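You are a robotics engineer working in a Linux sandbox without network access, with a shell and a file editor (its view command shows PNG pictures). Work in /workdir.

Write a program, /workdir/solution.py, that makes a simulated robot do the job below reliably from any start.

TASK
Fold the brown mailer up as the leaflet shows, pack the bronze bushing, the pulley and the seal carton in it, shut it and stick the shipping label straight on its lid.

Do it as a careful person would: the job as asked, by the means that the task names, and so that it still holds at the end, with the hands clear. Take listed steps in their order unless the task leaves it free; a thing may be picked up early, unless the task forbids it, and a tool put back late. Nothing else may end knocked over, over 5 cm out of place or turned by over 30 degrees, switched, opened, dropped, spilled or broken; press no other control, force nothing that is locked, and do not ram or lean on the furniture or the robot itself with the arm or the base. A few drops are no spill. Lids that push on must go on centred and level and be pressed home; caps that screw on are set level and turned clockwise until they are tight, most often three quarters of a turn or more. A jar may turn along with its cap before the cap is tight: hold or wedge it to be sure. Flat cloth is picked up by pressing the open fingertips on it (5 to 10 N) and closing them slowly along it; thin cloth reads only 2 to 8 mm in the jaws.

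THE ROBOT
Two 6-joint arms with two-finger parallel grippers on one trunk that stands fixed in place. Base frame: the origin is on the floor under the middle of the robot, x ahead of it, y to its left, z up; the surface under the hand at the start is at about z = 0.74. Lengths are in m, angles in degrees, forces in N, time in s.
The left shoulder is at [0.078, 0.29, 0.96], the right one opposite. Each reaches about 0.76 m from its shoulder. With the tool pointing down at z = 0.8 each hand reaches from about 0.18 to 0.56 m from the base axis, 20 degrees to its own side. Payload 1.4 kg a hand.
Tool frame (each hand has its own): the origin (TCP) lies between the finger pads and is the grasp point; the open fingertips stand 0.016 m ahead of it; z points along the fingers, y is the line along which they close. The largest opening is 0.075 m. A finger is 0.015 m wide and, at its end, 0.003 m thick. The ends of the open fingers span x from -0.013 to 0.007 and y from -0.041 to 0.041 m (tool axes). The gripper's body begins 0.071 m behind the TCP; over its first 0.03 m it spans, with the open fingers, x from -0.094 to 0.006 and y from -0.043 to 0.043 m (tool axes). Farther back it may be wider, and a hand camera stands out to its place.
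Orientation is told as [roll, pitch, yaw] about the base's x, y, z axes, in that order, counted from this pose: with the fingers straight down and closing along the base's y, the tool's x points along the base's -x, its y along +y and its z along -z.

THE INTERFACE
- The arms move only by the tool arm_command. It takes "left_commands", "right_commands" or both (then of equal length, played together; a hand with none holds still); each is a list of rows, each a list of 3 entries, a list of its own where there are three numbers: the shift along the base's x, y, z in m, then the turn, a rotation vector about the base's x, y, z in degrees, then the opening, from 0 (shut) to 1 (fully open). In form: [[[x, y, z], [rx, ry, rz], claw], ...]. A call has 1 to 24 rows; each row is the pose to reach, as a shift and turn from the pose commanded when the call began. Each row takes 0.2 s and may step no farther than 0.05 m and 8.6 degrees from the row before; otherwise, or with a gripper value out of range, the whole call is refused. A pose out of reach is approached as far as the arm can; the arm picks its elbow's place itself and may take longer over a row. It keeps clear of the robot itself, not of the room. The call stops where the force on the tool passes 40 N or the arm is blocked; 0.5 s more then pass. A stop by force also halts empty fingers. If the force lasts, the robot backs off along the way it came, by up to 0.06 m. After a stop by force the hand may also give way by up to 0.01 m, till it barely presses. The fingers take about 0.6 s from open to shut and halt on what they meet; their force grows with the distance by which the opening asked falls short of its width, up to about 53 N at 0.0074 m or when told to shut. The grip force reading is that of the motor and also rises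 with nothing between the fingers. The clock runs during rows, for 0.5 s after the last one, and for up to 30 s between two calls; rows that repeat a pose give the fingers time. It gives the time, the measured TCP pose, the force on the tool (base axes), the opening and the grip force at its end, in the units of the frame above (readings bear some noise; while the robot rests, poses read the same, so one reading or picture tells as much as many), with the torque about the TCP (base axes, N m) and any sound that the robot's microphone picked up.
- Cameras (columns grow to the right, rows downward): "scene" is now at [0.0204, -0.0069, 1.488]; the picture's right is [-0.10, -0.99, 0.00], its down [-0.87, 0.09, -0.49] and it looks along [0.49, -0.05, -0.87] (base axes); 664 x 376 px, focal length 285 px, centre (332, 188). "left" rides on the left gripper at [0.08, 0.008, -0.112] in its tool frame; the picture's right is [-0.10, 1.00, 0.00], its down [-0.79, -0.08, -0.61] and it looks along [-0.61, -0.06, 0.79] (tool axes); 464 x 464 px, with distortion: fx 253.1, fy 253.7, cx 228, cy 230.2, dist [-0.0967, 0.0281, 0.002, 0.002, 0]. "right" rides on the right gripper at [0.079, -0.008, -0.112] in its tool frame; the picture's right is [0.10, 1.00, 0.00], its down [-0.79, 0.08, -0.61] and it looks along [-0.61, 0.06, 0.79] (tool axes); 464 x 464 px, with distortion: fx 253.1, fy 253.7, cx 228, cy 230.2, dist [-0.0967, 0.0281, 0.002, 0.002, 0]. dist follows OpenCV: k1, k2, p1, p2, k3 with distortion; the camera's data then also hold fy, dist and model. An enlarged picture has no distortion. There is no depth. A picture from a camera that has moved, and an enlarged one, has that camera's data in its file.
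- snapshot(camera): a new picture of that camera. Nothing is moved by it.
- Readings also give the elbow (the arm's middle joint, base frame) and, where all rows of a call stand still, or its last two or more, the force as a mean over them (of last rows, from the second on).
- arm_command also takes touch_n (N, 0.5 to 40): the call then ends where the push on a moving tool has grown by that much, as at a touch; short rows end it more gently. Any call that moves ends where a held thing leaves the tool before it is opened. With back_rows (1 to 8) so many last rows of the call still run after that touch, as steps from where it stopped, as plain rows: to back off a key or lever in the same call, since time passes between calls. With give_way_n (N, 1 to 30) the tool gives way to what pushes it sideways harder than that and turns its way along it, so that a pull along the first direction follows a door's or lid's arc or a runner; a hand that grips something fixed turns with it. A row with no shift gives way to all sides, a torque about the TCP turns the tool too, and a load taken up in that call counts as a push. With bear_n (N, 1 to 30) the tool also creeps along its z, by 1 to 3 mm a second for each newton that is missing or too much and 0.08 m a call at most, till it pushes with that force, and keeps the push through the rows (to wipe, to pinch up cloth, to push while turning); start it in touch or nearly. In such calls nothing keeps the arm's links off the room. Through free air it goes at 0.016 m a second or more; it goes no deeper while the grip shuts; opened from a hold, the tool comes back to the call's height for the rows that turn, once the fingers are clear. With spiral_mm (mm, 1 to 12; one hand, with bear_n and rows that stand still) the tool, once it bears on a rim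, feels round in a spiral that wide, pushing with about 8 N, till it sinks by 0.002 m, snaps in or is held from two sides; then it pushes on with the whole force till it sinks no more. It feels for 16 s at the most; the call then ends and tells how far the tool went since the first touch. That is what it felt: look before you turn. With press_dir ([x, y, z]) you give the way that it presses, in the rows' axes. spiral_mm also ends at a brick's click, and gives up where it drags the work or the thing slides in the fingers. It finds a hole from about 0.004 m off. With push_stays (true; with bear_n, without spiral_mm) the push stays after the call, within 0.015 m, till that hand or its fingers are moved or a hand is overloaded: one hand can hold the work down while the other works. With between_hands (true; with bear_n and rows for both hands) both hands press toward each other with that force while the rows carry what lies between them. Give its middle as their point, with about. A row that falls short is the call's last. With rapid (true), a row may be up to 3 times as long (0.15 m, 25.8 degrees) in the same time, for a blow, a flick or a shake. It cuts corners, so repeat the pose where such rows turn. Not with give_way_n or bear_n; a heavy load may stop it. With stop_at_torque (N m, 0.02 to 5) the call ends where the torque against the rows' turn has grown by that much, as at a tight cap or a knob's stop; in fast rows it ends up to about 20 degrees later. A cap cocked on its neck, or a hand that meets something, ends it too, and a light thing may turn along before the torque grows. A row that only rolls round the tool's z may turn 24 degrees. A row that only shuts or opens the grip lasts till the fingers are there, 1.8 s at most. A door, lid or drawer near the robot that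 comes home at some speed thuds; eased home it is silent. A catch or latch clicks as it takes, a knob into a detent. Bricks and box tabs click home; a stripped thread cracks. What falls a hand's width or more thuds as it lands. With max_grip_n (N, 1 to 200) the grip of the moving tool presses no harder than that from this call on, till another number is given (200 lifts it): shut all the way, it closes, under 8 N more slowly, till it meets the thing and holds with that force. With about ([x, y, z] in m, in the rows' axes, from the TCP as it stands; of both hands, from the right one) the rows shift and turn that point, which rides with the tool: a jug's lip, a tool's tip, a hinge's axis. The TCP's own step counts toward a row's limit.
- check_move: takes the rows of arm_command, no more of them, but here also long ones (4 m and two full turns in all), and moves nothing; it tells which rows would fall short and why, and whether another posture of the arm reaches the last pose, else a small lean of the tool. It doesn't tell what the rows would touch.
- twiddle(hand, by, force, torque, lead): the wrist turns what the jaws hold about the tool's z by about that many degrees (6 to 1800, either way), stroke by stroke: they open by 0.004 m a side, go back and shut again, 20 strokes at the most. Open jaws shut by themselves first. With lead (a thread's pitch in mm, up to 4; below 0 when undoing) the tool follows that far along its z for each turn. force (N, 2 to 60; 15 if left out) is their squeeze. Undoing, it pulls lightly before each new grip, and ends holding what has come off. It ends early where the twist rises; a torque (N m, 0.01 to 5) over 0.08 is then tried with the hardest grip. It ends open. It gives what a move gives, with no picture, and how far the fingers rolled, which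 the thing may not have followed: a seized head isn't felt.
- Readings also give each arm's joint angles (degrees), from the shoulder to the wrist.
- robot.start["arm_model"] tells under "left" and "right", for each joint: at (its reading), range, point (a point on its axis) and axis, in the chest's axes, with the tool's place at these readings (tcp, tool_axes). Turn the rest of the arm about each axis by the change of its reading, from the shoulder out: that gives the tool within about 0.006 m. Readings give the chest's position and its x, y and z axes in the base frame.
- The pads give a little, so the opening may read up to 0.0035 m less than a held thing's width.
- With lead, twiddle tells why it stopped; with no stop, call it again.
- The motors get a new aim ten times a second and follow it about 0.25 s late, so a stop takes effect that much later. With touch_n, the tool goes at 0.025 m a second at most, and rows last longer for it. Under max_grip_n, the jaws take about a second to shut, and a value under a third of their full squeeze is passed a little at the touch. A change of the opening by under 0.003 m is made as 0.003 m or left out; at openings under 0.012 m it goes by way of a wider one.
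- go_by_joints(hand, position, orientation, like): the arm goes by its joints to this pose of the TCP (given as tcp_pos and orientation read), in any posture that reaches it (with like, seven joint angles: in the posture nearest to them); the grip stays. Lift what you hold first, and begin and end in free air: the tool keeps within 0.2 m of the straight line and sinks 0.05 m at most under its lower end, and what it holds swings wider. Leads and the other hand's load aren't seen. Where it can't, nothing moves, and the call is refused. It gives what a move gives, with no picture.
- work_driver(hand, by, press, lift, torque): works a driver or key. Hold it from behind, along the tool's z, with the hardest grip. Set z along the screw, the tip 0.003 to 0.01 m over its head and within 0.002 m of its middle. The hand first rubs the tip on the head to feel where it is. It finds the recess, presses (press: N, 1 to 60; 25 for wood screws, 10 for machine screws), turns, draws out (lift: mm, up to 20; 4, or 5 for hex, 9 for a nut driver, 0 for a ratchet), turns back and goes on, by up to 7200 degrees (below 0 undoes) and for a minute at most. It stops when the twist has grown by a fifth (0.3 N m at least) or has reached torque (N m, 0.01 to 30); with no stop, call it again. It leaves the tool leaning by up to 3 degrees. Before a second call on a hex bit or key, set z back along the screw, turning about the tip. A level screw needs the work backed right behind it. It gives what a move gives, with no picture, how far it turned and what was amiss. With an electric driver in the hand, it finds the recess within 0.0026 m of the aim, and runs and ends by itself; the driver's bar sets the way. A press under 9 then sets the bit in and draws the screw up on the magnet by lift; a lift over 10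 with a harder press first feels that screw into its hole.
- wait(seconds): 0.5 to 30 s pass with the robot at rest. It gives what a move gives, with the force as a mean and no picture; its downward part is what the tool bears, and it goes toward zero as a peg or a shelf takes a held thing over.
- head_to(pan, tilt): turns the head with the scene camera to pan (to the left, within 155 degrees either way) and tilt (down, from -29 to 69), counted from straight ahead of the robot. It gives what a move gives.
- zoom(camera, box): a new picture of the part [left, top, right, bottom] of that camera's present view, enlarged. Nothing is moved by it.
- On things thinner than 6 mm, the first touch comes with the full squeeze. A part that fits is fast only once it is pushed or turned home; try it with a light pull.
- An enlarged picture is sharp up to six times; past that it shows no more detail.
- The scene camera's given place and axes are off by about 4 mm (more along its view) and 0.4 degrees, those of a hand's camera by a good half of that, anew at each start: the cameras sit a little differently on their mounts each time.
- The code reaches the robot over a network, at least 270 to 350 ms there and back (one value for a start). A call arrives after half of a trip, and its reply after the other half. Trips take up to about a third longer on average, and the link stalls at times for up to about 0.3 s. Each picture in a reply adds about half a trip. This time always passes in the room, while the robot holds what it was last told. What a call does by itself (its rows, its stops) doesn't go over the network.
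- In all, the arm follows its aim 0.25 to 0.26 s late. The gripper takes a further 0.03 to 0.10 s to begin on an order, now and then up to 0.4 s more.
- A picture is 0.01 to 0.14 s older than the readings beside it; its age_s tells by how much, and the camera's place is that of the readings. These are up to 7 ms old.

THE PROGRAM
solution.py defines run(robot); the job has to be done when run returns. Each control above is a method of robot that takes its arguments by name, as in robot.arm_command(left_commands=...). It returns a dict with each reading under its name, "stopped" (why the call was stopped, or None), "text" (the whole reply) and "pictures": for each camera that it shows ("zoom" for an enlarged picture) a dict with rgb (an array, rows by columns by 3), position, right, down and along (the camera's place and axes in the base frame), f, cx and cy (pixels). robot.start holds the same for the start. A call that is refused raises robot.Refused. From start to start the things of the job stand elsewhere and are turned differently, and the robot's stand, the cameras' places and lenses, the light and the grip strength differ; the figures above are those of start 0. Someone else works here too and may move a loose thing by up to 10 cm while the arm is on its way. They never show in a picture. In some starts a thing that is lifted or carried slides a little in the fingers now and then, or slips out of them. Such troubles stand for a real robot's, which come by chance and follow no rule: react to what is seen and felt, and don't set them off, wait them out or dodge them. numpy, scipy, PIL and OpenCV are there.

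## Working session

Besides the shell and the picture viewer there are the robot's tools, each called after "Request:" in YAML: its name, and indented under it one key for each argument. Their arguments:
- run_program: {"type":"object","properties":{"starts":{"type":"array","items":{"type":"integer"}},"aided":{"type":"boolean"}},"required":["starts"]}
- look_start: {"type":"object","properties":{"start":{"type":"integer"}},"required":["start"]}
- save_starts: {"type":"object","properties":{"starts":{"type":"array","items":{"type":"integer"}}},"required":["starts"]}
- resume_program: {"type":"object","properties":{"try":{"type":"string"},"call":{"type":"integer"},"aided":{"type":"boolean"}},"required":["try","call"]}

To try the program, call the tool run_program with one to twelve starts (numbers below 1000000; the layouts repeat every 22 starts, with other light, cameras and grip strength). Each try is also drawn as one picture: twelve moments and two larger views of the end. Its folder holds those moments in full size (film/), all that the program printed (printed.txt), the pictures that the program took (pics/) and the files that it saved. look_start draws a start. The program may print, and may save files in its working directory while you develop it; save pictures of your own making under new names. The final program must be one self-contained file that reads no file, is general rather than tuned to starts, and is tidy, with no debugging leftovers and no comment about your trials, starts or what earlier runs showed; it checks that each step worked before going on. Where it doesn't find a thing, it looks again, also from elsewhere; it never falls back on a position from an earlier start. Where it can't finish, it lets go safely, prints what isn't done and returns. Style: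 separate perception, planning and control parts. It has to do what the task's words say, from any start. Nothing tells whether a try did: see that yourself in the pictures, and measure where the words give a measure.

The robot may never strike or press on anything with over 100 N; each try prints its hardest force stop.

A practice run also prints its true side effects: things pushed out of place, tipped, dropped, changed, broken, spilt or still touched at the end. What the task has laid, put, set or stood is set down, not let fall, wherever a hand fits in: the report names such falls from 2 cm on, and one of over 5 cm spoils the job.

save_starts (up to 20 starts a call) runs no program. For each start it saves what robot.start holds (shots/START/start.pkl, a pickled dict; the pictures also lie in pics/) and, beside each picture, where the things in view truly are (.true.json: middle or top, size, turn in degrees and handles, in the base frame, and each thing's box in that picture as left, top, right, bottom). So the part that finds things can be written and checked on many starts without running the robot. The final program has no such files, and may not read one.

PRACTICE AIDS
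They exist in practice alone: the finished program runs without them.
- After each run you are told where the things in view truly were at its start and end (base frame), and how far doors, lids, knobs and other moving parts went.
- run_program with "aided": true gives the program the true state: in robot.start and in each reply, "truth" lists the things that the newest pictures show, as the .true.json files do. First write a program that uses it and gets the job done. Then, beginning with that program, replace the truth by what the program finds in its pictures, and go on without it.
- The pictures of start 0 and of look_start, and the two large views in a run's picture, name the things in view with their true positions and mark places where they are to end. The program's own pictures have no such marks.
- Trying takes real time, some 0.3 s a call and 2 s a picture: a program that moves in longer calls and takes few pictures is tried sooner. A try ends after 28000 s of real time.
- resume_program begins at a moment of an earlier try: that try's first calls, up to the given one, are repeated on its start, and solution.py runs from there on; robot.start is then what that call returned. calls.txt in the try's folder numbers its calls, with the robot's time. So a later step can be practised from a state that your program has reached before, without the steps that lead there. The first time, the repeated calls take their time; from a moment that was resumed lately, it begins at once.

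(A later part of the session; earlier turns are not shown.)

Request:
run_program:
  starts: [21,113,132,203,204,205,206,209,210,213,214,217]
  aided: true

```text
start 21: the program ran to its end; ended at 2330 s after 949 calls; force stops 0; side effects: none; picture: runs/116_start21/film.png
truly, at the start (base frame, m): brown mailer middle [0.494, -0.153, 0.741], turned 26.0 degrees; bronze bushing middle [0.506, 0.258, 0.749], turned 156.0 degrees; brown mailer inside top [0.493, -0.149, 0.743], turned 26.0 degrees; pulley middle [0.532, 0.158, 0.748], turned 57.0 degrees; seal carton middle [0.312, 0.337, 0.748], turned 2.0 degrees; shipping label middle [0.389, -0.375, 0.815], turned -84.0 degrees; brown mailer left back ear middle [0.357, -0.129, 0.741], turned to 0.0 degrees (shut 90.0, open 0.0); brown mailer left outer wall middle [0.382, -0.207, 0.741], turned to -0.0 degrees (shut 90.0, open 0.0); brown mailer left wall top middle [0.35, -0.223, 0.741], turned to -0.0 degrees (shut 90.0, open 0.0); brown mailer left inner wall middle [0.32, -0.237, 0.741], turned to -0.0 degrees (shut 90.0, open 0.0); brown mailer left lid wing middle [0.328, -0.051, 0.741], turned to 0.0 degrees (shut 90.0, open 0.0); brown mailer left front ear middle [0.429, -0.275, 0.741], turned to -0.0 degrees (shut 90.0, open 0.0); brown mailer back wall middle [0.458, -0.078, 0.741], turned to -0.0 degrees (shut 90.0, open 0.0); brown mailer tuck flap middle [0.388, 0.065, 0.741], turned to -0.0 degrees (shut 90.0, open 0.0); brown mailer lid middle [0.422, -0.005, 0.741], turned to -0.0 degrees (shut 90.0, open 0.0); label feeder middle [0.436, -0.37, 0.777], turned -84.0 degrees
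truly, at the end (base frame, m): brown mailer middle [0.39, 0.14, 0.741], turned -84.0 degrees; bronze bushing middle [0.378, 0.5, 0.749], turned -169.0 degrees; brown mailer inside top [0.394, 0.14, 0.743], turned -84.0 degrees; pulley middle [0.528, 0.398, 0.748], turned 88.0 degrees; seal carton middle [0.483, 0.499, 0.748], turned -72.0 degrees; shipping label middle [0.389, -0.375, 0.815], turned -84.0 degrees; label feeder middle [0.436, -0.37, 0.777], turned -84.0 degrees; brown mailer left inner wall middle [0.369, 0.332, 0.742], turned to -0.0 degrees (shut 90.0, open 0.0); brown mailer left wall top middle [0.373, 0.299, 0.742], turned to 0.1 degrees (shut 90.0, open 0.0); brown mailer left front ear middle [0.307, 0.238, 0.769], turned to -42.5 degrees (shut 90.0, open 0.0); brown mailer left lid wing middle [0.465, 0.253, 0.847], turned to 1.1 degrees (shut 90.0, open 0.0); brown mailer left outer wall middle [0.377, 0.264, 0.742], turned to 0.0 degrees (shut 90.0, open 0.0); brown mailer left back ear middle [0.415, 0.23, 0.775], turned to 96.6 degrees (shut 90.0, open 0.0); brown mailer front wall middle [0.334, 0.134, 0.772], turned to 80.9 degrees (shut 90.0, open 0.0); brown mailer tuck flap middle [0.498, 0.151, 0.918], turned to 36.6 degrees (shut 90.0, open 0.0); brown mailer lid middle [0.477, 0.149, 0.847], turned to -19.5 degrees (shut 90.0, open 0.0)
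truly, parts that move: brown mailer left back ear turns from 90 (shut) to 0 (open) degrees: 0 at the start, -71.9 to 172 on the way, 96.6 at the end; brown mailer left outer wall turns from 90 (shut) to 0 (open) degrees: -0 at the start, -0 to 1.8 on the way, 0 at the end; brown mailer left wall top turns from 90 (shut) to 0 (open) degrees: -0 at the start, -0 to 0.2 on the way, 0.1 at the end; brown mailer left inner wall turns from 90 (shut) to 0 (open) degrees: -0 at the start, -0 to -0 on the way, -0 at the end; brown mailer left lid wing turns from 90 (shut) to 0 (open) degrees: 0 at the start, 0 to 5.3 on the way, 1.1 at the end; brown mailer left front ear turns from 90 (shut) to 0 (open) degrees: -0 at the start, -78.4 to -0 on the way, -42.5 at the end; brown mailer back wall turns from 90 (shut) to 0 (open) degrees: -0 at the start, -0 to 159.2 on the way, 79.7 at the end; brown mailer tuck flap turns from 90 (shut) to 0 (open) degrees: -0 at the start, -0 to 51.9 on the way, 36.6 at the end

start 113: the program ran to its end; ended at 2058 s after 859 calls; force stops 0; side effects: none; picture: runs/116_start113/film.png
truly, at the start (base frame, m): brown mailer middle [0.338, -0.001, 0.741], turned -105.0 degrees; bronze bushing middle [0.548, 0.393, 0.749], turned -131.0 degrees; brown mailer inside top [0.342, -0.002, 0.743], turned -105.0 degrees; pulley middle [0.503, 0.249, 0.748], turned -151.0 degrees; seal carton middle [0.418, 0.375, 0.748], turned 86.0 degrees; shipping label middle [0.409, -0.378, 0.815], turned -92.0 degrees; brown mailer right front ear middle [0.23, -0.088, 0.741], turned to -0.0 degrees (shut 90.0, open 0.0); brown mailer front wall middle [0.258, 0.02, 0.741], turned to 0.0 degrees (shut 90.0, open 0.0); brown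 mailer right outer wall middle [0.305, -0.122, 0.741], turned to -0.0 degrees (shut 90.0, open 0.0); brown mailer right wall top middle [0.296, -0.156, 0.741], turned to -0.0 degrees (shut 90.0, open 0.0); brown mailer right inner wall middle [0.287, -0.188, 0.741], turned to -0.0 degrees (shut 90.0, open 0.0); brown mailer right back ear middle [0.387, -0.131, 0.741], turned to 0.0 degrees (shut 90.0, open 0.0); brown mailer back wall middle [0.418, -0.023, 0.741], turned to -0.0 degrees (shut 90.0, open 0.0); brown mailer left front ear middle [0.289, 0.129, 0.741], turned to -0.0 degrees (shut 90.0, open 0.0); brown mailer left outer wall middle [0.371, 0.119, 0.741], turned to -0.0 degrees (shut 90.0, open 0.0); brown mailer right lid wing middle [0.469, -0.146, 0.741], turned to 0.0 degrees (shut 90.0, open 0.0)
truly, at the end (base frame, m): brown mailer middle [0.39, 0.135, 0.741], turned -84.0 degrees; bronze bushing middle [0.548, 0.393, 0.749], turned -131.0 degrees; brown mailer inside top [0.394, 0.136, 0.743], turned -84.0 degrees; pulley middle [0.386, 0.532, 0.748], turned -113.0 degrees; seal carton middle [0.299, 0.545, 0.748], turned 164.0 degrees; shipping label middle [0.409, -0.378, 0.815], turned -92.0 degrees; label feeder middle [0.457, -0.38, 0.777], turned -92.0 degrees; brown mailer left inner wall middle [0.371, 0.328, 0.742], turned to -0.0 degrees (shut 90.0, open 0.0); brown mailer left wall top middle [0.374, 0.294, 0.742], turned to 0.2 degrees (shut 90.0, open 0.0); brown mailer left front ear middle [0.309, 0.236, 0.769], turned to -34.6 degrees (shut 90.0, open 0.0); brown mailer left lid wing middle [0.458, 0.248, 0.851], turned to 0.0 degrees (shut 90.0, open 0.0); brown mailer left outer wall middle [0.377, 0.26, 0.742], turned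 to 0.0 degrees (shut 90.0, open 0.0); brown mailer left back ear middle [0.416, 0.226, 0.775], turned to 96.6 degrees (shut 90.0, open 0.0); brown mailer tuck flap middle [0.482, 0.145, 0.926], turned to 20.8 degrees (shut 90.0, open 0.0); brown mailer front wall middle [0.333, 0.13, 0.772], turned to 79.0 degrees (shut 90.0, open 0.0); brown mailer lid middle [0.468, 0.143, 0.851], turned to -6.7 degrees (shut 90.0, open 0.0)
truly, parts that move: brown mailer right front ear turns from 90 (shut) to 0 (open) degrees: -0 at the start, -77.7 to -0 on the way, -35 at the end; brown mailer front wall turns from 90 (shut) to 0 (open) degrees: 0 at the start, 0 to 162.6 on the way, 79 at the end; brown mailer right outer wall turns from 90 (shut) to 0 (open) degrees: -0 at the start, -0 to 0.3 on the way, 0.1 at the end; brown mailer right wall top turns from 90 (shut) to 0 (open) degrees: -0 at the start, -0 to 0.2 on the way, 0.1 at the end; brown mailer right inner wall turns from 90 (shut) to 0 (open) degrees: -0 at the start, -0 to -0 on the way, -0 at the end; brown mailer right back ear turns from 90 (shut) to 0 (open) degrees: 0 at the start, -70.6 to 0.1 on the way, -34.8 at the end; brown mailer back wall turns from 90 (shut) to 0 (open) degrees: -0 at the start, -0.1 to 158.7 on the way, 79 at the end; brown mailer left front ear turns from 90 (shut) to 0 (open) degrees: -0 at the start, -77.7 to -0 on the way, -34.6 at the end

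start 132: the program ran to its end; ended at 2052 s after 878 calls; force stops 0; side effects: none; picture: runs/116_start132/film.png
truly, at the start (base frame, m): brown mailer middle [0.463, -0.066, 0.741], turned -105.0 degrees; bronze bushing middle [0.603, 0.104, 0.749], turned 174.0 degrees; brown mailer inside top [0.467, -0.067, 0.743], turned -105.0 degrees; pulley middle [0.301, 0.223, 0.748], turned 62.0 degrees; seal carton middle [0.385, 0.219, 0.748], turned -57.0 degrees; shipping label middle [0.402, -0.423, 0.815], turned -96.0 degrees; brown mailer left front ear middle [0.414, 0.064, 0.741], turned to -0.0 degrees (shut 90.0, open 0.0); brown mailer right front ear middle [0.355, -0.153, 0.741], turned to -0.0 degrees (shut 90.0, open 0.0); brown mailer front wall middle [0.383, -0.044, 0.741], turned to 0.0 degrees (shut 90.0, open 0.0); brown mailer left outer wall middle [0.496, 0.055, 0.741], turned to -0.0 degrees (shut 90.0, open 0.0); brown mailer left wall top middle [0.505, 0.088, 0.741], turned to -0.0 degrees (shut 90.0, open 0.0); brown mailer right outer wall middle [0.43, -0.187, 0.741], turned to -0.0 degrees (shut 90.0, open 0.0); brown mailer right wall top middle [0.421, -0.22, 0.741], turned to -0.0 degrees (shut 90.0, open 0.0); brown mailer right inner wall middle [0.412, -0.253, 0.741], turned to -0.0 degrees (shut 90.0, open 0.0); brown mailer left inner wall middle [0.514, 0.121, 0.741], turned to -0.0 degrees (shut 90.0, open 0.0); brown mailer right back ear middle [0.512, -0.196, 0.741], turned to 0.0 degrees (shut 90.0, open 0.0)
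truly, at the end (base frame, m): brown mailer middle [0.382, 0.134, 0.741], turned -82.0 degrees; bronze bushing middle [0.526, 0.416, 0.749], turned -125.0 degrees; brown mailer inside top [0.386, 0.135, 0.743], turned -82.0 degrees; pulley middle [0.49, 0.491, 0.748], turned 110.0 degrees; seal carton middle [0.382, 0.49, 0.748], turned -18.0 degrees; shipping label middle [0.402, -0.423, 0.815], turned -96.0 degrees; label feeder middle [0.449, -0.428, 0.777], turned -96.0 degrees; brown mailer left inner wall middle [0.355, 0.326, 0.742], turned to 0.1 degrees (shut 90.0, open 0.0); brown mailer left wall top middle [0.359, 0.293, 0.742], turned to 0.3 degrees (shut 90.0, open 0.0); brown mailer left front ear middle [0.297, 0.23, 0.769], turned to -42.0 degrees (shut 90.0, open 0.0); brown mailer left lid wing middle [0.457, 0.251, 0.845], turned to 1.1 degrees (shut 90.0, open 0.0); brown mailer left outer wall middle [0.364, 0.258, 0.742], turned to 0.0 degrees (shut 90.0, open 0.0); brown mailer left back ear middle [0.404, 0.226, 0.775], turned to 96.9 degrees (shut 90.0, open 0.0); brown mailer front wall middle [0.326, 0.126, 0.772], turned to 80.9 degrees (shut 90.0, open 0.0); brown mailer lid middle [0.473, 0.148, 0.845], turned to -24.2 degrees (shut 90.0, open 0.0); brown mailer tuck flap middle [0.508, 0.153, 0.912], turned to 19.4 degrees (shut 90.0, open 0.0)
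truly, parts that move: brown mailer left front ear turns from 90 (shut) to 0 (open) degrees: -0 at the start, -78.4 to -0 on the way, -42 at the end; brown mailer right front ear turns from 90 (shut) to 0 (open) degrees: -0 at the start, -78.4 to -0 on the way, -44.5 at the end; brown mailer front wall turns from 90 (shut) to 0 (open) degrees: 0 at the start, 0 to 162.8 on the way, 80.9 at the end; brown mailer left outer wall turns from 90 (shut) to 0 (open) degrees: -0 at the start, -0 to 2.5 on the way, 0 at the end; brown mailer left wall top turns from 90 (shut) to 0 (open) degrees: -0 at the start, -0 to 0.4 on the way, 0.3 at the end; brown mailer right outer wall turns from 90 (shut) to 0 (open) degrees: -0 at the start, -0 to 0.5 on the way, 0 at the end; brown mailer right wall top turns from 90 (shut) to 0 (open) degrees: -0 at the start, -0 to 0.7 on the way, 0.5 at the end; brown mailer right inner wall turns from 90 (shut) to 0 (open) degrees: -0 at the start, -0 to 0.5 on the way, 0.3 at the end

start 203: the program ran to its end; ended at 2003 s after 837 calls; force stops 2, the hardest at 40 N; side effects: none; picture: runs/116_start203/film.png
truly, at the start (base frame, m): brown mailer middle [0.353, 0.16, 0.741], turned -91.0 degrees; bronze bushing middle [0.293, 0.471, 0.749], turned 61.0 degrees; brown mailer inside top [0.357, 0.16, 0.743], turned -91.0 degrees; pulley middle [0.457, 0.446, 0.748], turned 45.0 degrees; seal carton middle [0.604, 0.356, 0.748], turned 109.0 degrees; shipping label middle [0.375, -0.267, 0.815], turned -94.0 degrees; brown mailer right front ear middle [0.269, 0.05, 0.741], turned to -0.0 degrees (shut 90.0, open 0.0); brown mailer right outer wall middle [0.35, 0.035, 0.741], turned to -0.0 degrees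 (shut 90.0, open 0.0); brown mailer right wall top middle [0.349, 0.0, 0.741], turned to -0.0 degrees (shut 90.0, open 0.0); brown mailer right inner wall middle [0.348, -0.034, 0.741], turned to -0.0 degrees (shut 90.0, open 0.0); brown mailer front wall middle [0.27, 0.162, 0.741], turned to 0.0 degrees (shut 90.0, open 0.0); brown mailer right back ear middle [0.432, 0.046, 0.741], turned to 0.0 degrees (shut 90.0, open 0.0); brown mailer left front ear middle [0.274, 0.275, 0.741], turned to -0.0 degrees (shut 90.0, open 0.0); brown mailer left outer wall middle [0.356, 0.285, 0.741], turned to -0.0 degrees (shut 90.0, open 0.0); brown mailer left wall top middle [0.357, 0.32, 0.741], turned to -0.0 degrees (shut 90.0, open 0.0); brown mailer back wall middle [0.436, 0.158, 0.741], turned to -0.0 degrees (shut 90.0, open 0.0)
truly, at the end (base frame, m): brown mailer middle [0.389, 0.141, 0.741], turned -84.0 degrees; bronze bushing middle [0.293, 0.471, 0.749], turned 61.0 degrees; brown mailer inside top [0.393, 0.141, 0.743], turned -84.0 degrees; pulley middle [0.457, 0.446, 0.748], turned 45.0 degrees; seal carton middle [0.604, 0.356, 0.748], turned 109.0 degrees; shipping label middle [0.375, -0.267, 0.815], turned -94.0 degrees; brown mailer left inner wall middle [0.369, 0.334, 0.742], turned to 0.0 degrees (shut 90.0, open 0.0); brown mailer left wall top middle [0.372, 0.3, 0.742], turned to 0.2 degrees (shut 90.0, open 0.0); brown mailer left front ear middle [0.307, 0.239, 0.769], turned to -42.3 degrees (shut 90.0, open 0.0); label feeder middle [0.423, -0.27, 0.777], turned -94.0 degrees; brown mailer left lid wing middle [0.466, 0.255, 0.846], turned to 1.2 degrees (shut 90.0, open 0.0); brown mailer left outer wall middle [0.376, 0.265, 0.742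], turned to 0.0 degrees (shut 90.0, open 0.0); brown mailer left back ear middle [0.415, 0.232, 0.775], turned to 96.4 degrees (shut 90.0, open 0.0); brown mailer front wall middle [0.333, 0.135, 0.772], turned to 81.0 degrees (shut 90.0, open 0.0); brown mailer tuck flap middle [0.509, 0.154, 0.916], turned to 19.1 degrees (shut 90.0, open 0.0); brown mailer lid middle [0.478, 0.15, 0.846], turned to -20.3 degrees (shut 90.0, open 0.0)
truly, parts that move: brown mailer right front ear turns from 90 (shut) to 0 (open) degrees: -0 at the start, -78.2 to 1 on the way, -44.2 at the end; brown mailer right outer wall turns from 90 (shut) to 0 (open) degrees: -0 at the start, -0 to 1.2 on the way, 0 at the end; brown mailer right wall top turns from 90 (shut) to 0 (open) degrees: -0 at the start, -0 to 0.2 on the way, 0.1 at the end; brown mailer right inner wall turns from 90 (shut) to 0 (open) degrees: -0 at the start, -0 to -0 on the way, -0 at the end; brown mailer front wall turns from 90 (shut) to 0 (open) degrees: 0 at the start, 0 to 162.8 on the way, 81 at the end; brown mailer right back ear turns from 90 (shut) to 0 (open) degrees: 0 at the start, -36.7 to 0.6 on the way, -34.6 at the end; brown mailer left front ear turns from 90 (shut) to 0 (open) degrees: -0 at the start, -78.2 to -0 on the way, -42.3 at the end; brown mailer left outer wall turns from 90 (shut) to 0 (open) degrees: -0 at the start, -0 to 0.7 on the way, 0 at the end

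start 204: the program ran to its end; ended at 2156 s after 903 calls; force stops 0; side effects: none; picture: runs/116_start204/film.png
truly, at the start (base frame, m): brown mailer middle [0.545, 0.021, 0.741], turned 80.0 degrees; bronze bushing middle [0.336, 0.26, 0.749], turned -6.0 degrees; brown mailer inside top [0.541, 0.022, 0.743], turned 80.0 degrees; pulley middle [0.624, 0.361, 0.748], turned 3.0 degrees; seal carton middle [0.437, 0.252, 0.748], turned 59.0 degrees; shipping label middle [0.448, -0.389, 0.815], turned -59.0 degrees; brown mailer left lid wing middle [0.365, -0.054, 0.741], turned to 0.0 degrees (shut 90.0, open 0.0); brown mailer right lid wing middle [0.401, 0.153, 0.741], turned to 0.0 degrees (shut 90.0, open 0.0); brown mailer tuck flap middle [0.307, 0.063, 0.741], turned to -0.0 degrees (shut 90.0, open 0.0); brown mailer left back ear middle [0.446, -0.076, 0.741], turned to 0.0 degrees (shut 90.0, open 0.0); brown mailer lid middle [0.383, 0.049, 0.741], turned to -0.0 degrees (shut 90.0, open 0.0); brown mailer right back ear middle [0.484, 0.146, 0.741], turned to 0.0 degrees (shut 90.0, open 0.0); brown mailer back wall middle [0.463, 0.036, 0.741], turned to -0.0 degrees (shut 90.0, open 0.0); brown mailer left outer wall middle [0.524, -0.102, 0.741], turned to -0.0 degrees (shut 90.0, open 0.0); brown mailer left wall top middle [0.518, -0.136, 0.741], turned to -0.0 degrees (shut 90.0, open 0.0); brown mailer left inner wall middle [0.512, -0.17, 0.741], turned to -0.0 degrees (shut 90.0, open 0.0)
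truly, at the end (base frame, m): brown mailer middle [0.381, 0.14, 0.741], turned -81.0 degrees; bronze bushing middle [0.499, 0.486, 0.749], turned 25.0 degrees; brown mailer inside top [0.385, 0.14, 0.743], turned -81.0 degrees; pulley middle [0.323, 0.517, 0.748], turned 85.0 degrees; seal carton middle [0.41, 0.53, 0.748], turned -18.0 degrees; shipping label middle [0.448, -0.389, 0.815], turned -59.0 degrees; brown mailer left inner wall middle [0.349, 0.331, 0.742], turned to -0.1 degrees (shut 90.0, open 0.0); brown mailer left wall top middle [0.355, 0.297, 0.742], turned to 0.3 degrees (shut 90.0, open 0.0); label feeder middle [0.489, -0.365, 0.777], turned -59.0 degrees; brown mailer left lid wing middle [0.448, 0.257, 0.848], turned to 1.1 degrees (shut 90.0, open 0.0); brown mailer left front ear middle [0.293, 0.233, 0.769], turned to -43.1 degrees (shut 90.0, open 0.0); brown mailer left outer wall middle [0.361, 0.263, 0.742], turned to 0.0 degrees (shut 90.0, open 0.0); brown mailer left back ear middle [0.401, 0.231, 0.775], turned to 96.5 degrees (shut 90.0, open 0.0); brown mailer tuck flap middle [0.491, 0.158, 0.92], turned to 22.1 degrees (shut 90.0, open 0.0); brown mailer lid middle [0.465, 0.154, 0.848], turned to -17.4 degrees (shut 90.0, open 0.0); brown mailer front wall middle [0.325, 0.131, 0.772], turned to 81.0 degrees (shut 90.0, open 0.0)
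truly, parts that move: brown mailer left lid wing turns from 90 (shut) to 0 (open) degrees: 0 at the start, 0 to 6.7 on the way, 1.1 at the end; brown mailer right lid wing turns from 90 (shut) to 0 (open) degrees: 0 at the start, 0 to 1.2 on the way, 1 at the end; brown mailer tuck flap turns from 90 (shut) to 0 (open) degrees: -0 at the start, -0 to 53.5 on the way, 22.1 at the end; brown mailer left back ear turns from 90 (shut) to 0 (open) degrees: 0 at the start, -64.3 to 172 on the way, 96.5 at the end; brown mailer lid turns from 90 (shut) to 0 (open) degrees: -0 at the start, -35.1 to 12.6 on the way, -17.4 at the end; brown mailer right back ear turns from 90 (shut) to 0 (open) degrees: 0 at the start, -38.6 to 1.4 on the way, -34.5 at the end; brown mailer back wall turns from 90 (shut) to 0 (open) degrees: -0 at the start, -0.1 to 158.1 on the way, 79.8 at the end; brown mailer left outer wall turns from 90 (shut) to 0 (open) degrees: -0 at the start, -0 to 2.5 on the way, 0 at the end

start 205: the program ran to its end; ended at 2061 s after 882 calls; force stops 0; side effects: none; picture: runs/116_start205/film.png
truly, at the start (base frame, m): brown mailer middle [0.376, -0.055, 0.742], turned -75.0 degrees; bronze bushing middle [0.508, 0.3, 0.749], turned -97.0 degrees; brown mailer inside top [0.38, -0.054, 0.743], turned -75.0 degrees; pulley middle [0.475, 0.395, 0.748], turned 72.0 degrees; seal carton middle [0.588, 0.158, 0.748], turned 143.0 degrees; shipping label middle [0.365, -0.341, 0.815], turned -98.0 degrees; brown mailer front wall middle [0.296, -0.077, 0.742], turned to -0.0 degrees (shut 90.0, open 0.0); brown mailer right front ear middle [0.326, -0.185, 0.742], turned to -0.0 degrees (shut 90.0, open 0.0); brown mailer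 right outer wall middle [0.408, -0.176, 0.742], turned to 0.0 degrees (shut 90.0, open 0.0); brown mailer right wall top middle [0.417, -0.21, 0.742], turned to -0.0 degrees (shut 90.0, open 0.0); brown mailer left front ear middle [0.268, 0.033, 0.742], turned to -0.0 degrees (shut 90.0, open 0.0); brown mailer back wall middle [0.456, -0.034, 0.741], turned to 0.0 degrees (shut 90.0, open 0.0); brown mailer right back ear middle [0.484, -0.143, 0.741], turned to 0.0 degrees (shut 90.0, open 0.0); brown mailer left outer wall middle [0.344, 0.066, 0.742], turned to -0.0 degrees (shut 90.0, open 0.0); brown mailer right inner wall middle [0.426, -0.243, 0.742], turned to -0.0 degrees (shut 90.0, open 0.0); brown mailer left wall top middle [0.335, 0.099, 0.742], turned to 0.0 degrees (shut 90.0, open 0.0)
truly, at the end (base frame, m): brown mailer middle [0.384, 0.137, 0.741], turned -82.0 degrees; bronze bushing middle [0.497, 0.46, 0.749], turned -64.0 degrees; brown mailer inside top [0.388, 0.137, 0.743], turned -82.0 degrees; pulley middle [0.365, 0.535, 0.748], turned 90.0 degrees; seal carton middle [0.456, 0.534, 0.748], turned -162.0 degrees; shipping label middle [0.365, -0.341, 0.815], turned -98.0 degrees; label feeder middle [0.412, -0.348, 0.777], turned -98.0 degrees; brown mailer left inner wall middle [0.357, 0.329, 0.742], turned to -0.0 degrees (shut 90.0, open 0.0); brown mailer left wall top middle [0.361, 0.295, 0.742], turned to 0.2 degrees (shut 90.0, open 0.0); brown mailer left front ear middle [0.3, 0.234, 0.769], turned to -35.5 degrees (shut 90.0, open 0.0); brown mailer left lid wing middle [0.459, 0.253, 0.845], turned to 1.1 degrees (shut 90.0, open 0.0); brown mailer left outer wall middle [0.366, 0.261, 0.742], turned to 0.0 degrees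 (shut 90.0, open 0.0); brown mailer left back ear middle [0.406, 0.228, 0.775], turned to 96.5 degrees (shut 90.0, open 0.0); brown mailer front wall middle [0.328, 0.129, 0.772], turned to 81.0 degrees (shut 90.0, open 0.0); brown mailer tuck flap middle [0.505, 0.154, 0.915], turned to 23.4 degrees (shut 90.0, open 0.0); brown mailer lid middle [0.474, 0.149, 0.845], turned to -21.3 degrees (shut 90.0, open 0.0)
truly, parts that move: brown mailer front wall turns from 90 (shut) to 0 (open) degrees: -0 at the start, -0 to 162.9 on the way, 81 at the end; brown mailer right front ear turns from 90 (shut) to 0 (open) degrees: -0 at the start, -78.6 to 0.3 on the way, -44.6 at the end; brown mailer right outer wall turns from 90 (shut) to 0 (open) degrees: 0 at the start, 0 to 0.3 on the way, 0 at the end; brown mailer right wall top turns from 90 (shut) to 0 (open) degrees: -0 at the start, -0 to 0.2 on the way, 0.1 at the end; brown mailer left front ear turns from 90 (shut) to 0 (open) degrees: -0 at the start, -78.6 to -0 on the way, -35.5 at the end; brown mailer back wall turns from 90 (shut) to 0 (open) degrees: 0 at the start, -0.1 to 158.1 on the way, 78.5 at the end; brown mailer right back ear turns from 90 (shut) to 0 (open) degrees: 0 at the start, -68.5 to 0.2 on the way, -32.9 at the end; brown mailer left outer wall turns from 90 (shut) to 0 (open) degrees: -0 at the start, -0 to 0.3 on the way, 0 at the end

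start 206: the program ran to its end; ended at 2140 s after 868 calls; force stops 0; side effects: none; picture: runs/116_start206/film.png
truly, at the start (base frame, m): brown mailer middle [0.4, 0.041, 0.741], turned -87.0 degrees; bronze bushing middle [0.482, 0.262, 0.749], turned 91.0 degrees; brown mailer inside top [0.404, 0.042, 0.743], turned -87.0 degrees; pulley middle [0.33, 0.369, 0.748], turned -67.0 degrees; seal carton middle [0.437, 0.341, 0.748], turned 1.0 degrees; shipping label middle [0.413, -0.282, 0.815], turned -88.0 degrees; brown mailer right front ear middle [0.325, -0.076, 0.741], turned to -0.0 degrees (shut 90.0, open 0.0); brown mailer front wall middle [0.317, 0.037, 0.741], turned to 0.0 degrees (shut 90.0, open 0.0); brown mailer left inner wall middle [0.388, 0.235, 0.741], turned to -0.0 degrees (shut 90.0, open 0.0); brown mailer left front ear middle [0.312, 0.149, 0.741], turned to -0.0 degrees (shut 90.0, open 0.0); brown mailer left wall top middle [0.39, 0.201, 0.741], turned to -0.0 degrees (shut 90.0, open 0.0); brown mailer right outer wall middle [0.407, -0.083, 0.741], turned to -0.0 degrees (shut 90.0, open 0.0); brown mailer left outer wall middle [0.393, 0.166, 0.741], turned to -0.0 degrees (shut 90.0, open 0.0); brown mailer right wall top middle [0.409, -0.118, 0.741], turned to -0.0 degrees (shut 90.0, open 0.0); brown mailer right inner wall middle [0.411, -0.152, 0.741], turned to -0.0 degrees (shut 90.0, open 0.0); brown mailer left back ear middle [0.475, 0.159, 0.741], turned to 0.0 degrees (shut 90.0, open 0.0)
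truly, at the end (base frame, m): brown mailer middle [0.39, 0.136, 0.741], turned -85.0 degrees; bronze bushing middle [0.404, 0.593, 0.749], turned 125.0 degrees; brown mailer inside top [0.394, 0.137, 0.743], turned -85.0 degrees; pulley middle [0.271, 0.577, 0.748], turned -31.0 degrees; seal carton middle [0.346, 0.532, 0.748], turned 1.0 degrees; shipping label middle [0.413, -0.282, 0.815], turned -88.0 degrees; brown mailer left inner wall middle [0.374, 0.329, 0.742], turned to -0.0 degrees (shut 90.0, open 0.0); brown mailer left wall top middle [0.377, 0.296, 0.742], turned to 0.2 degrees (shut 90.0, open 0.0); brown mailer left front ear middle [0.31, 0.236, 0.769], turned to -43.2 degrees (shut 90.0, open 0.0); brown mailer left lid wing middle [0.467, 0.248, 0.847], turned to 1.2 degrees (shut 90.0, open 0.0); label feeder middle [0.461, -0.28, 0.777], turned -88.0 degrees; brown mailer left outer wall middle [0.379, 0.261, 0.742], turned to 0.0 degrees (shut 90.0, open 0.0); brown mailer left back ear middle [0.417, 0.226, 0.775], turned to 95.8 degrees (shut 90.0, open 0.0); brown mailer front wall middle [0.334, 0.132, 0.772], turned to 81.0 degrees (shut 90.0, open 0.0); brown mailer tuck flap middle [0.505, 0.146, 0.918], turned to 21.4 degrees (shut 90.0, open 0.0); brown mailer lid middle [0.477, 0.144, 0.847], turned to -20.1 degrees (shut 90.0, open 0.0)
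truly, parts that move: brown mailer right front ear turns from 90 (shut) to 0 (open) degrees: -0 at the start, -78.8 to 0.9 on the way, -45 at the end; brown mailer front wall turns from 90 (shut) to 0 (open) degrees: 0 at the start, 0 to 163.2 on the way, 81 at the end; brown mailer left inner wall turns from 90 (shut) to 0 (open) degrees: -0 at the start, -0.1 to -0 on the way, -0 at the end; brown mailer left front ear turns from 90 (shut) to 0 (open) degrees: -0 at the start, -78.8 to 0.1 on the way, -43.2 at the end; brown mailer left wall top turns from 90 (shut) to 0 (open) degrees: -0 at the start, -0.1 to 0.3 on the way, 0.2 at the end; brown mailer right outer wall turns from 90 (shut) to 0 (open) degrees: -0 at the start, -0 to 0.5 on the way, 0.1 at the end; brown mailer left outer wall turns from 90 (shut) to 0 (open) degrees: -0 at the start, -0 to 0.2 on the way, 0 at the end; brown mailer right wall top turns from 90 (shut) to 0 (open) degrees: -0 at the start, -0 to 0.1 on the way, 0 at the end

start 209: the program ran to its end; ended at 2129 s after 912 calls; force stops 1, the hardest at 40 N; side effects: none; picture: runs/116_start209/film.png
truly, at the start (base frame, m): brown mailer middle [0.482, 0.039, 0.741], turned 132.0 degrees; bronze bushing middle [0.516, 0.287, 0.749], turned 23.0 degrees; brown mailer inside top [0.479, 0.037, 0.743], turned 132.0 degrees; pulley middle [0.554, 0.414, 0.748], turned 35.0 degrees; seal carton middle [0.586, 0.19, 0.748], turned 10.0 degrees; shipping label middle [0.448, -0.339, 0.815], turned -124.0 degrees; brown mailer right lid wing middle [0.29, 0.009, 0.741], turned to 0.0 degrees (shut 90.0, open 0.0); brown mailer tuck flap middle [0.301, -0.121, 0.741], turned to -0.0 degrees (shut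 90.0, open 0.0); brown mailer lid middle [0.359, -0.07, 0.741], turned to -0.0 degrees (shut 90.0, open 0.0); brown mailer right back ear middle [0.346, 0.069, 0.741], turned to 0.0 degrees (shut 90.0, open 0.0); brown mailer back wall middle [0.42, -0.016, 0.741], turned to -0.0 degrees (shut 90.0, open 0.0); brown mailer left lid wing middle [0.429, -0.148, 0.741], turned to 0.0 degrees (shut 90.0, open 0.0); brown mailer right outer wall middle [0.399, 0.133, 0.741], turned to -0.0 degrees (shut 90.0, open 0.0); brown mailer right wall top middle [0.376, 0.159, 0.741], turned to -0.0 degrees (shut 90.0, open 0.0); brown mailer left back ear middle [0.496, -0.099, 0.741], turned to 0.0 degrees (shut 90.0, open 0.0); brown mailer right inner wall middle [0.353, 0.184, 0.741], turned to -0.0 degrees (shut 90.0, open 0.0)
truly, at the end (base frame, m): brown mailer middle [0.388, 0.135, 0.741], turned -83.0 degrees; bronze bushing middle [0.319, 0.514, 0.749], turned 56.0 degrees; brown mailer inside top [0.392, 0.136, 0.743], turned -83.0 degrees; pulley middle [0.554, 0.414, 0.748], turned 35.0 degrees; seal carton middle [0.335, 0.594, 0.748], turned 37.0 degrees; shipping label middle [0.448, -0.339, 0.815], turned -124.0 degrees; brown mailer left inner wall middle [0.366, 0.328, 0.742], turned to 0.0 degrees (shut 90.0, open 0.0); label feeder middle [0.488, -0.366, 0.777], turned -124.0 degrees; brown mailer left wall top middle [0.37, 0.294, 0.742], turned to 0.3 degrees (shut 90.0, open 0.0); brown mailer left front ear middle [0.305, 0.233, 0.769], turned to -42.7 degrees (shut 90.0, open 0.0); brown mailer left lid wing middle [0.461, 0.25, 0.848], turned to 1.1 degrees (shut 90.0, open 0.0); brown mailer left outer wall middle [0.374, 0.26, 0.742], turned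 to 0.0 degrees (shut 90.0, open 0.0); brown mailer left back ear middle [0.413, 0.227, 0.776], turned to 95.8 degrees (shut 90.0, open 0.0); brown mailer front wall middle [0.332, 0.129, 0.772], turned to 81.0 degrees (shut 90.0, open 0.0); brown mailer tuck flap middle [0.497, 0.148, 0.921], turned to 22.5 degrees (shut 90.0, open 0.0); brown mailer lid middle [0.474, 0.145, 0.848], turned to -13.9 degrees (shut 90.0, open 0.0)
truly, parts that move: brown mailer right lid wing turns from 90 (shut) to 0 (open) degrees: 0 at the start, 0 to 1.2 on the way, 1 at the end; brown mailer tuck flap turns from 90 (shut) to 0 (open) degrees: -0 at the start, -0 to 53 on the way, 22.5 at the end; brown mailer lid turns from 90 (shut) to 0 (open) degrees: -0 at the start, -31.2 to 12.8 on the way, -13.9 at the end; brown mailer right back ear turns from 90 (shut) to 0 (open) degrees: 0 at the start, -32.6 to 1.1 on the way, -28.4 at the end; brown mailer back wall turns from 90 (shut) to 0 (open) degrees: -0 at the start, -0.5 to 156 on the way, 78 at the end; brown mailer left lid wing turns from 90 (shut) to 0 (open) degrees: 0 at the start, 0 to 8 on the way, 1.1 at the end; brown mailer right outer wall turns from 90 (shut) to 0 (open) degrees: -0 at the start, -0.1 to 0.6 on the way, 0.1 at the end; brown mailer right wall top turns from 90 (shut) to 0 (open) degrees: -0 at the start, -0.1 to 0.5 on the way, -0 at the end

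start 210: the program ran to its end; ended at 2271 s after 953 calls; force stops 0; side effects: none; picture: runs/116_start210/film.png
truly, at the start (base frame, m): brown mailer middle [0.36, -0.036, 0.741], turned 145.0 degrees; bronze bushing middle [0.378, 0.181, 0.749], turned 32.0 degrees; brown mailer inside top [0.357, -0.039, 0.743], turned 145.0 degrees; pulley middle [0.43, 0.25, 0.748], turned -78.0 degrees; seal carton middle [0.493, 0.109, 0.748], turned 172.0 degrees; shipping label middle [0.379, -0.43, 0.815], turned -58.0 degrees; brown mailer back wall middle [0.312, -0.104, 0.741], turned to -0.0 degrees (shut 90.0, open 0.0); brown mailer lid middle [0.265, -0.17, 0.741], turned to -0.0 degrees (shut 90.0, open 0.0); brown mailer left back ear middle [0.405, -0.167, 0.741], turned to 0.0 degrees (shut 90.0, open 0.0); brown mailer right back ear middle [0.221, -0.037, 0.741], turned to 0.0 degrees (shut 90.0, open 0.0); brown mailer left lid wing middle [0.351, -0.23, 0.741], turned to 0.0 degrees (shut 90.0, open 0.0); brown mailer right lid wing middle [0.179, -0.109, 0.741], turned to 0.0 degrees (shut 90.0, open 0.0); brown mailer tuck flap middle [0.22, -0.234, 0.741], turned to -0.0 degrees (shut 90.0, open 0.0); brown mailer left outer wall middle [0.462, -0.107, 0.741], turned to -0.0 degrees (shut 90.0, open 0.0); brown mailer right outer wall middle [0.257, 0.036, 0.741], turned to -0.0 degrees (shut 90.0, open 0.0); brown mailer front wall middle [0.407, 0.032, 0.741], turned to 0.0 degrees (shut 90.0, open 0.0)
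truly, at the end (base frame, m): brown mailer middle [0.395, 0.15, 0.741], turned -83.0 degrees; bronze bushing middle [0.394, 0.548, 0.749], turned 80.0 degrees; brown mailer inside top [0.399, 0.15, 0.743], turned -83.0 degrees; pulley middle [0.321, 0.517, 0.748], turned -26.0 degrees; seal carton middle [0.488, 0.515, 0.748], turned 53.0 degrees; shipping label middle [0.379, -0.43, 0.815], turned -58.0 degrees; label feeder middle [0.42, -0.405, 0.777], turned -58.0 degrees; brown mailer left inner wall middle [0.372, 0.342, 0.742], turned to 0.0 degrees (shut 90.0, open 0.0); brown mailer left wall top middle [0.376, 0.309, 0.742], turned to 0.5 degrees (shut 90.0, open 0.0); brown mailer left front ear middle [0.312, 0.247, 0.769], turned to -43.1 degrees (shut 90.0, open 0.0); brown mailer left lid wing middle [0.464, 0.264, 0.849], turned to 0.0 degrees (shut 90.0, open 0.0); brown mailer left outer wall middle [0.38, 0.274, 0.742], turned to 0.0 degrees (shut 90.0, open 0.0); brown mailer left back ear middle [0.419, 0.241, 0.775], turned to 96.7 degrees (shut 90.0, open 0.0); brown mailer tuck flap middle [0.497, 0.162, 0.923], turned to 22.3 degrees (shut 90.0, open 0.0); brown mailer front wall middle [0.339, 0.143, 0.772], turned to 80.9 degrees (shut 90.0, open 0.0); brown mailer lid middle [0.477, 0.16, 0.849], turned to -13.2 degrees (shut 90.0, open 0.0)
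truly, parts that move: brown mailer back wall turns from 90 (shut) to 0 (open) degrees: -0 at the start, -0.1 to 158.9 on the way, 79.9 at the end; brown mailer lid turns from 90 (shut) to 0 (open) degrees: -0 at the start, -36.5 to 26.5 on the way, -13.2 at the end; brown mailer left back ear turns from 90 (shut) to 0 (open) degrees: 0 at the start, -71.1 to 172 on the way, 96.7 at the end; brown mailer right back ear turns from 90 (shut) to 0 (open) degrees: 0 at the start, -71.1 to 0.1 on the way, -38.8 at the end; brown mailer left lid wing turns from 90 (shut) to 0 (open) degrees: 0 at the start, 0 to 0.2 on the way, 0 at the end; brown mailer right lid wing turns from 90 (shut) to 0 (open) degrees: 0 at the start, 0 to 0.1 on the way, 0 at the end; brown mailer tuck flap turns from 90 (shut) to 0 (open) degrees: -0 at the start, -0 to 53 on the way, 22.3 at the end; brown mailer left outer wall turns from 90 (shut) to 0 (open) degrees: -0 at the start, -0.9 to 0.1 on the way, 0 at the end

start 213: the program ran to its end; ended at 1942 s after 810 calls; force stops 0; side effects: none; picture: runs/116_start213/film.png
truly, at the start (base frame, m): brown mailer middle [0.461, 0.135, 0.741], turned -95.0 degrees; bronze bushing middle [0.581, 0.303, 0.749], turned 83.0 degrees; brown mailer inside top [0.465, 0.135, 0.743], turned -95.0 degrees; pulley middle [0.745, 0.274, 0.748], turned 18.0 degrees; seal carton middle [0.511, 0.436, 0.748], turned -37.0 degrees; shipping label middle [0.412, -0.253, 0.815], turned -114.0 degrees; brown mailer left front ear middle [0.39, 0.255, 0.741], turned to -0.0 degrees (shut 90.0, open 0.0); brown mailer left wall top middle [0.476, 0.294, 0.741], turned to -0.0 degrees (shut 90.0, open 0.0); brown mailer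 right front ear middle [0.369, 0.031, 0.741], turned to -0.0 degrees (shut 90.0, open 0.0); brown mailer left outer wall middle [0.473, 0.26, 0.741], turned to -0.0 degrees (shut 90.0, open 0.0); brown mailer left inner wall middle [0.479, 0.328, 0.741], turned to -0.0 degrees (shut 90.0, open 0.0); brown mailer front wall middle [0.379, 0.143, 0.741], turned to 0.0 degrees (shut 90.0, open 0.0); brown mailer right inner wall middle [0.443, -0.058, 0.741], turned to -0.0 degrees (shut 90.0, open 0.0); brown mailer right wall top middle [0.446, -0.024, 0.741], turned to -0.0 degrees (shut 90.0, open 0.0); brown mailer right outer wall middle [0.449, 0.011, 0.741], turned to -0.0 degrees (shut 90.0, open 0.0); brown mailer left back ear middle [0.553, 0.239, 0.741], turned to 0.0 degrees (shut 90.0, open 0.0)
truly, at the end (base frame, m): brown mailer middle [0.39, 0.138, 0.741], turned -86.0 degrees; bronze bushing middle [0.429, 0.591, 0.749], turned 145.0 degrees; brown mailer inside top [0.394, 0.138, 0.743], turned -86.0 degrees; pulley middle [0.37, 0.529, 0.748], turned 92.0 degrees; seal carton middle [0.511, 0.436, 0.748], turned -37.0 degrees; shipping label middle [0.412, -0.253, 0.815], turned -114.0 degrees; brown mailer left inner wall middle [0.378, 0.331, 0.742], turned to -0.0 degrees (shut 90.0, open 0.0); brown mailer left wall top middle [0.38, 0.297, 0.742], turned to 0.2 degrees (shut 90.0, open 0.0); brown mailer left front ear middle [0.311, 0.239, 0.768], turned to -43.7 degrees (shut 90.0, open 0.0); brown mailer left lid wing middle [0.469, 0.248, 0.847], turned to 1.2 degrees (shut 90.0, open 0.0); brown mailer left outer wall middle [0.382, 0.262, 0.742], turned to 0.0 degrees (shut 90.0, open 0.0); label feeder middle [0.456, -0.273, 0.777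], turned -114.0 degrees; brown mailer left back ear middle [0.419, 0.227, 0.775], turned to 96.8 degrees (shut 90.0, open 0.0); brown mailer front wall middle [0.333, 0.134, 0.772], turned to 79.1 degrees (shut 90.0, open 0.0); brown mailer tuck flap middle [0.503, 0.145, 0.918], turned to 24.2 degrees (shut 90.0, open 0.0); brown mailer lid middle [0.477, 0.143, 0.847], turned to -19.3 degrees (shut 90.0, open 0.0)
truly, parts that move: brown mailer left front ear turns from 90 (shut) to 0 (open) degrees: -0 at the start, -78.4 to -0 on the way, -43.7 at the end; brown mailer left wall top turns from 90 (shut) to 0 (open) degrees: -0 at the start, -0 to 0.3 on the way, 0.2 at the end; brown mailer right front ear turns from 90 (shut) to 0 (open) degrees: -0 at the start, -78.4 to -0 on the way, -44 at the end; brown mailer left outer wall turns from 90 (shut) to 0 (open) degrees: -0 at the start, -0 to 2.5 on the way, 0 at the end; brown mailer left inner wall turns from 90 (shut) to 0 (open) degrees: -0 at the start, -0 to -0 on the way, -0 at the end; brown mailer front wall turns from 90 (shut) to 0 (open) degrees: 0 at the start, 0 to 162.9 on the way, 79.1 at the end; brown mailer right inner wall turns from 90 (shut) to 0 (open) degrees: -0 at the start, -0 to -0 on the way, -0 at the end; brown mailer right wall top turns from 90 (shut) to 0 (open) degrees: -0 at the start, -0 to -0 on the way, -0 at the end

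start 214: the program ran to its end; ended at 2158 s after 919 calls; force stops 1, the hardest at 40 N; side effects: none; picture: runs/116_start214/film.png
truly, at the start (base frame, m): brown mailer middle [0.431, 0.008, 0.741], turned -136.0 degrees; bronze bushing middle [0.496, 0.224, 0.749], turned -100.0 degrees; brown mailer inside top [0.434, 0.005, 0.743], turned -136.0 degrees; pulley middle [0.417, 0.299, 0.748], turned -156.0 degrees; seal carton middle [0.623, 0.241, 0.748], turned -107.0 degrees; shipping label middle [0.607, -0.302, 0.815], turned -93.0 degrees; brown mailer right wall top middle [0.317, -0.104, 0.741], turned to -0.0 degrees (shut 90.0, open 0.0); brown mailer right outer wall middle [0.342, -0.08, 0.741], turned to -0.0 degrees (shut 90.0, open 0.0); brown mailer right inner wall middle [0.293, -0.128, 0.741], turned to -0.0 degrees (shut 90.0, open 0.0); brown mailer right front ear middle [0.294, -0.013, 0.741], turned to -0.0 degrees (shut 90.0, open 0.0); brown mailer right back ear middle [0.408, -0.129, 0.741], turned to 0.0 degrees (shut 90.0, open 0.0); brown mailer left front ear middle [0.455, 0.145, 0.741], turned to -0.0 degrees (shut 90.0, open 0.0); brown mailer front wall middle [0.373, 0.067, 0.741], turned to 0.0 degrees (shut 90.0, open 0.0); brown mailer back wall middle [0.489, -0.052, 0.741], turned to -0.0 degrees (shut 90.0, open 0.0); brown mailer right lid wing middle [0.471, -0.183, 0.741], turned to 0.0 degrees (shut 90.0, open 0.0); brown mailer left outer wall middle [0.521, 0.095, 0.741], turned to -0.0 degrees (shut 90.0, open 0.0)
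truly, at the end (base frame, m): brown mailer middle [0.387, 0.139, 0.741], turned -84.0 degrees; bronze bushing middle [0.409, 0.529, 0.749], turned -66.0 degrees; brown mailer inside top [0.391, 0.14, 0.743], turned -84.0 degrees; pulley middle [0.317, 0.517, 0.748], turned -105.0 degrees; seal carton middle [0.353, 0.595, 0.748], turned -51.0 degrees; shipping label middle [0.607, -0.302, 0.815], turned -93.0 degrees; brown mailer left inner wall middle [0.366, 0.332, 0.742], turned to -0.1 degrees (shut 90.0, open 0.0); brown mailer left wall top middle [0.369, 0.298, 0.742], turned to 0.2 degrees (shut 90.0, open 0.0); brown mailer left front ear middle [0.304, 0.238, 0.769], turned to -42.6 degrees (shut 90.0, open 0.0); brown mailer left lid wing middle [0.463, 0.253, 0.846], turned to 1.1 degrees (shut 90.0, open 0.0); brown mailer left outer wall middle [0.373, 0.264, 0.742], turned to 0.0 degrees (shut 90.0, open 0.0); brown mailer left back ear middle [0.412, 0.23, 0.775], turned to 96.5 degrees (shut 90.0, open 0.0); brown mailer front wall middle [0.331, 0.133, 0.772], turned to 81.0 degrees (shut 90.0, open 0.0); brown mailer tuck flap middle [0.504, 0.152, 0.917], turned to 23.3 degrees (shut 90.0, open 0.0); brown mailer lid middle [0.475, 0.149, 0.846], turned to -20.4 degrees (shut 90.0, open 0.0); brown mailer back wall middle [0.444, 0.146, 0.773], turned to 79.3 degrees (shut 90.0, open 0.0)
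truly, parts that move: brown mailer right wall top turns from 90 (shut) to 0 (open) degrees: -0 at the start, -0 to 0.1 on the way, 0.1 at the end; brown mailer right outer wall turns from 90 (shut) to 0 (open) degrees: -0 at the start, -0.1 to 0.6 on the way, 0.1 at the end; brown mailer right inner wall turns from 90 (shut) to 0 (open) degrees: -0 at the start, -0 to -0 on the way, -0 at the end; brown mailer right front ear turns from 90 (shut) to 0 (open) degrees: -0 at the start, -78.3 to 0.9 on the way, -44.3 at the end; brown mailer right back ear turns from 90 (shut) to 0 (open) degrees: 0 at the start, -71.4 to 0.4 on the way, -35.7 at the end; brown mailer left front ear turns from 90 (shut) to 0 (open) degrees: -0 at the start, -78.3 to -0 on the way, -42.6 at the end; brown mailer front wall turns from 90 (shut) to 0 (open) degrees: 0 at the start, 0 to 162.8 on the way, 81 at the end; brown mailer back wall turns from 90 (shut) to 0 (open) degrees: -0 at the start, -0 to 159 on the way, 79.3 at the end

start 217: the program ran to its end; ended at 2088 s after 891 calls; force stops 1, the hardest at 40 N; side effects: none; picture: runs/116_start217/film.png
truly, at the start (base frame, m): brown mailer middle [0.489, 0.12, 0.741], turned 126.0 degrees; bronze bushing middle [0.366, 0.439, 0.749], turned -31.0 degrees; brown mailer inside top [0.486, 0.117, 0.743], turned 126.0 degrees; pulley middle [0.501, 0.417, 0.748], turned 103.0 degrees; seal carton middle [0.691, 0.348, 0.748], turned -111.0 degrees; shipping label middle [0.601, -0.137, 0.815], turned -124.0 degrees; brown mailer tuck flap middle [0.294, -0.024, 0.741], turned to -0.0 degrees (shut 90.0, open 0.0); brown mailer lid middle [0.356, 0.022, 0.741], turned to -0.0 degrees (shut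 90.0, open 0.0); brown mailer right inner wall middle [0.374, 0.276, 0.741], turned to -0.0 degrees (shut 90.0, open 0.0); brown mailer right lid wing middle [0.294, 0.107, 0.741], turned to 0.0 degrees (shut 90.0, open 0.0); brown mailer right wall top middle [0.394, 0.249, 0.741], turned to -0.0 degrees (shut 90.0, open 0.0); brown mailer left lid wing middle [0.419, -0.062, 0.741], turned to 0.0 degrees (shut 90.0, open 0.0); brown mailer right back ear middle [0.356, 0.162, 0.741], turned to 0.0 degrees (shut 90.0, open 0.0); brown mailer right outer wall middle [0.415, 0.221, 0.741], turned to -0.0 degrees (shut 90.0, open 0.0); brown mailer back wall middle [0.422, 0.071, 0.741], turned to -0.0 degrees (shut 90.0, open 0.0); brown mailer right front ear middle [0.488, 0.259, 0.741], turned to -0.0 degrees (shut 90.0, open 0.0)
truly, at the end (base frame, m): brown mailer middle [0.384, 0.136, 0.741], turned -83.0 degrees; bronze bushing middle [0.381, 0.59, 0.749], turned -10.0 degrees; brown mailer inside top [0.388, 0.137, 0.743], turned -83.0 degrees; pulley middle [0.501, 0.417, 0.748], turned 103.0 degrees; seal carton middle [0.323, 0.532, 0.748], turned 35.0 degrees; shipping label middle [0.601, -0.137, 0.815], turned -124.0 degrees; brown mailer left inner wall middle [0.36, 0.329, 0.742], turned to -0.1 degrees (shut 90.0, open 0.0); brown mailer left wall top middle [0.364, 0.295, 0.742], turned to 0.2 degrees (shut 90.0, open 0.0); brown mailer left front ear middle [0.3, 0.233, 0.769], turned to -43.0 degrees (shut 90.0, open 0.0); brown mailer left lid wing middle [0.456, 0.251, 0.847], turned to 1.1 degrees (shut 90.0, open 0.0); brown mailer left outer wall middle [0.369, 0.26, 0.742], turned to 0.0 degrees (shut 90.0, open 0.0); brown mailer left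 back ear middle [0.407, 0.227, 0.775], turned to 96.2 degrees (shut 90.0, open 0.0); brown mailer tuck flap middle [0.497, 0.15, 0.919], turned to 21.3 degrees (shut 90.0, open 0.0); brown mailer front wall middle [0.328, 0.129, 0.772], turned to 81.0 degrees (shut 90.0, open 0.0); brown mailer lid middle [0.47, 0.147, 0.847], turned to -19.5 degrees (shut 90.0, open 0.0)
truly, parts that move: brown mailer tuck flap turns from 90 (shut) to 0 (open) degrees: -0 at the start, -0 to 55.5 on the way, 21.3 at the end; brown mailer lid turns from 90 (shut) to 0 (open) degrees: -0 at the start, -39.1 to 13.5 on the way, -19.5 at the end; brown mailer right inner wall turns from 90 (shut) to 0 (open) degrees: -0 at the start, -0 to 0.4 on the way, 0.3 at the end; brown mailer right lid wing turns from 90 (shut) to 0 (open) degrees: 0 at the start, -0.1 to 1.2 on the way, 1 at the end; brown mailer right wall top turns from 90 (shut) to 0 (open) degrees: -0 at the start, -0 to 0.6 on the way, 0.5 at the end; brown mailer left lid wing turns from 90 (shut) to 0 (open) degrees: 0 at the start, 0 to 7.4 on the way, 1.1 at the end; brown mailer right back ear turns from 90 (shut) to 0 (open) degrees: 0 at the start, -69.4 to 1.4 on the way, -34.5 at the end; brown mailer right outer wall turns from 90 (shut) to 0 (open) degrees: -0 at the start, -0 to 0.6 on the way, 0.1 at the end
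```

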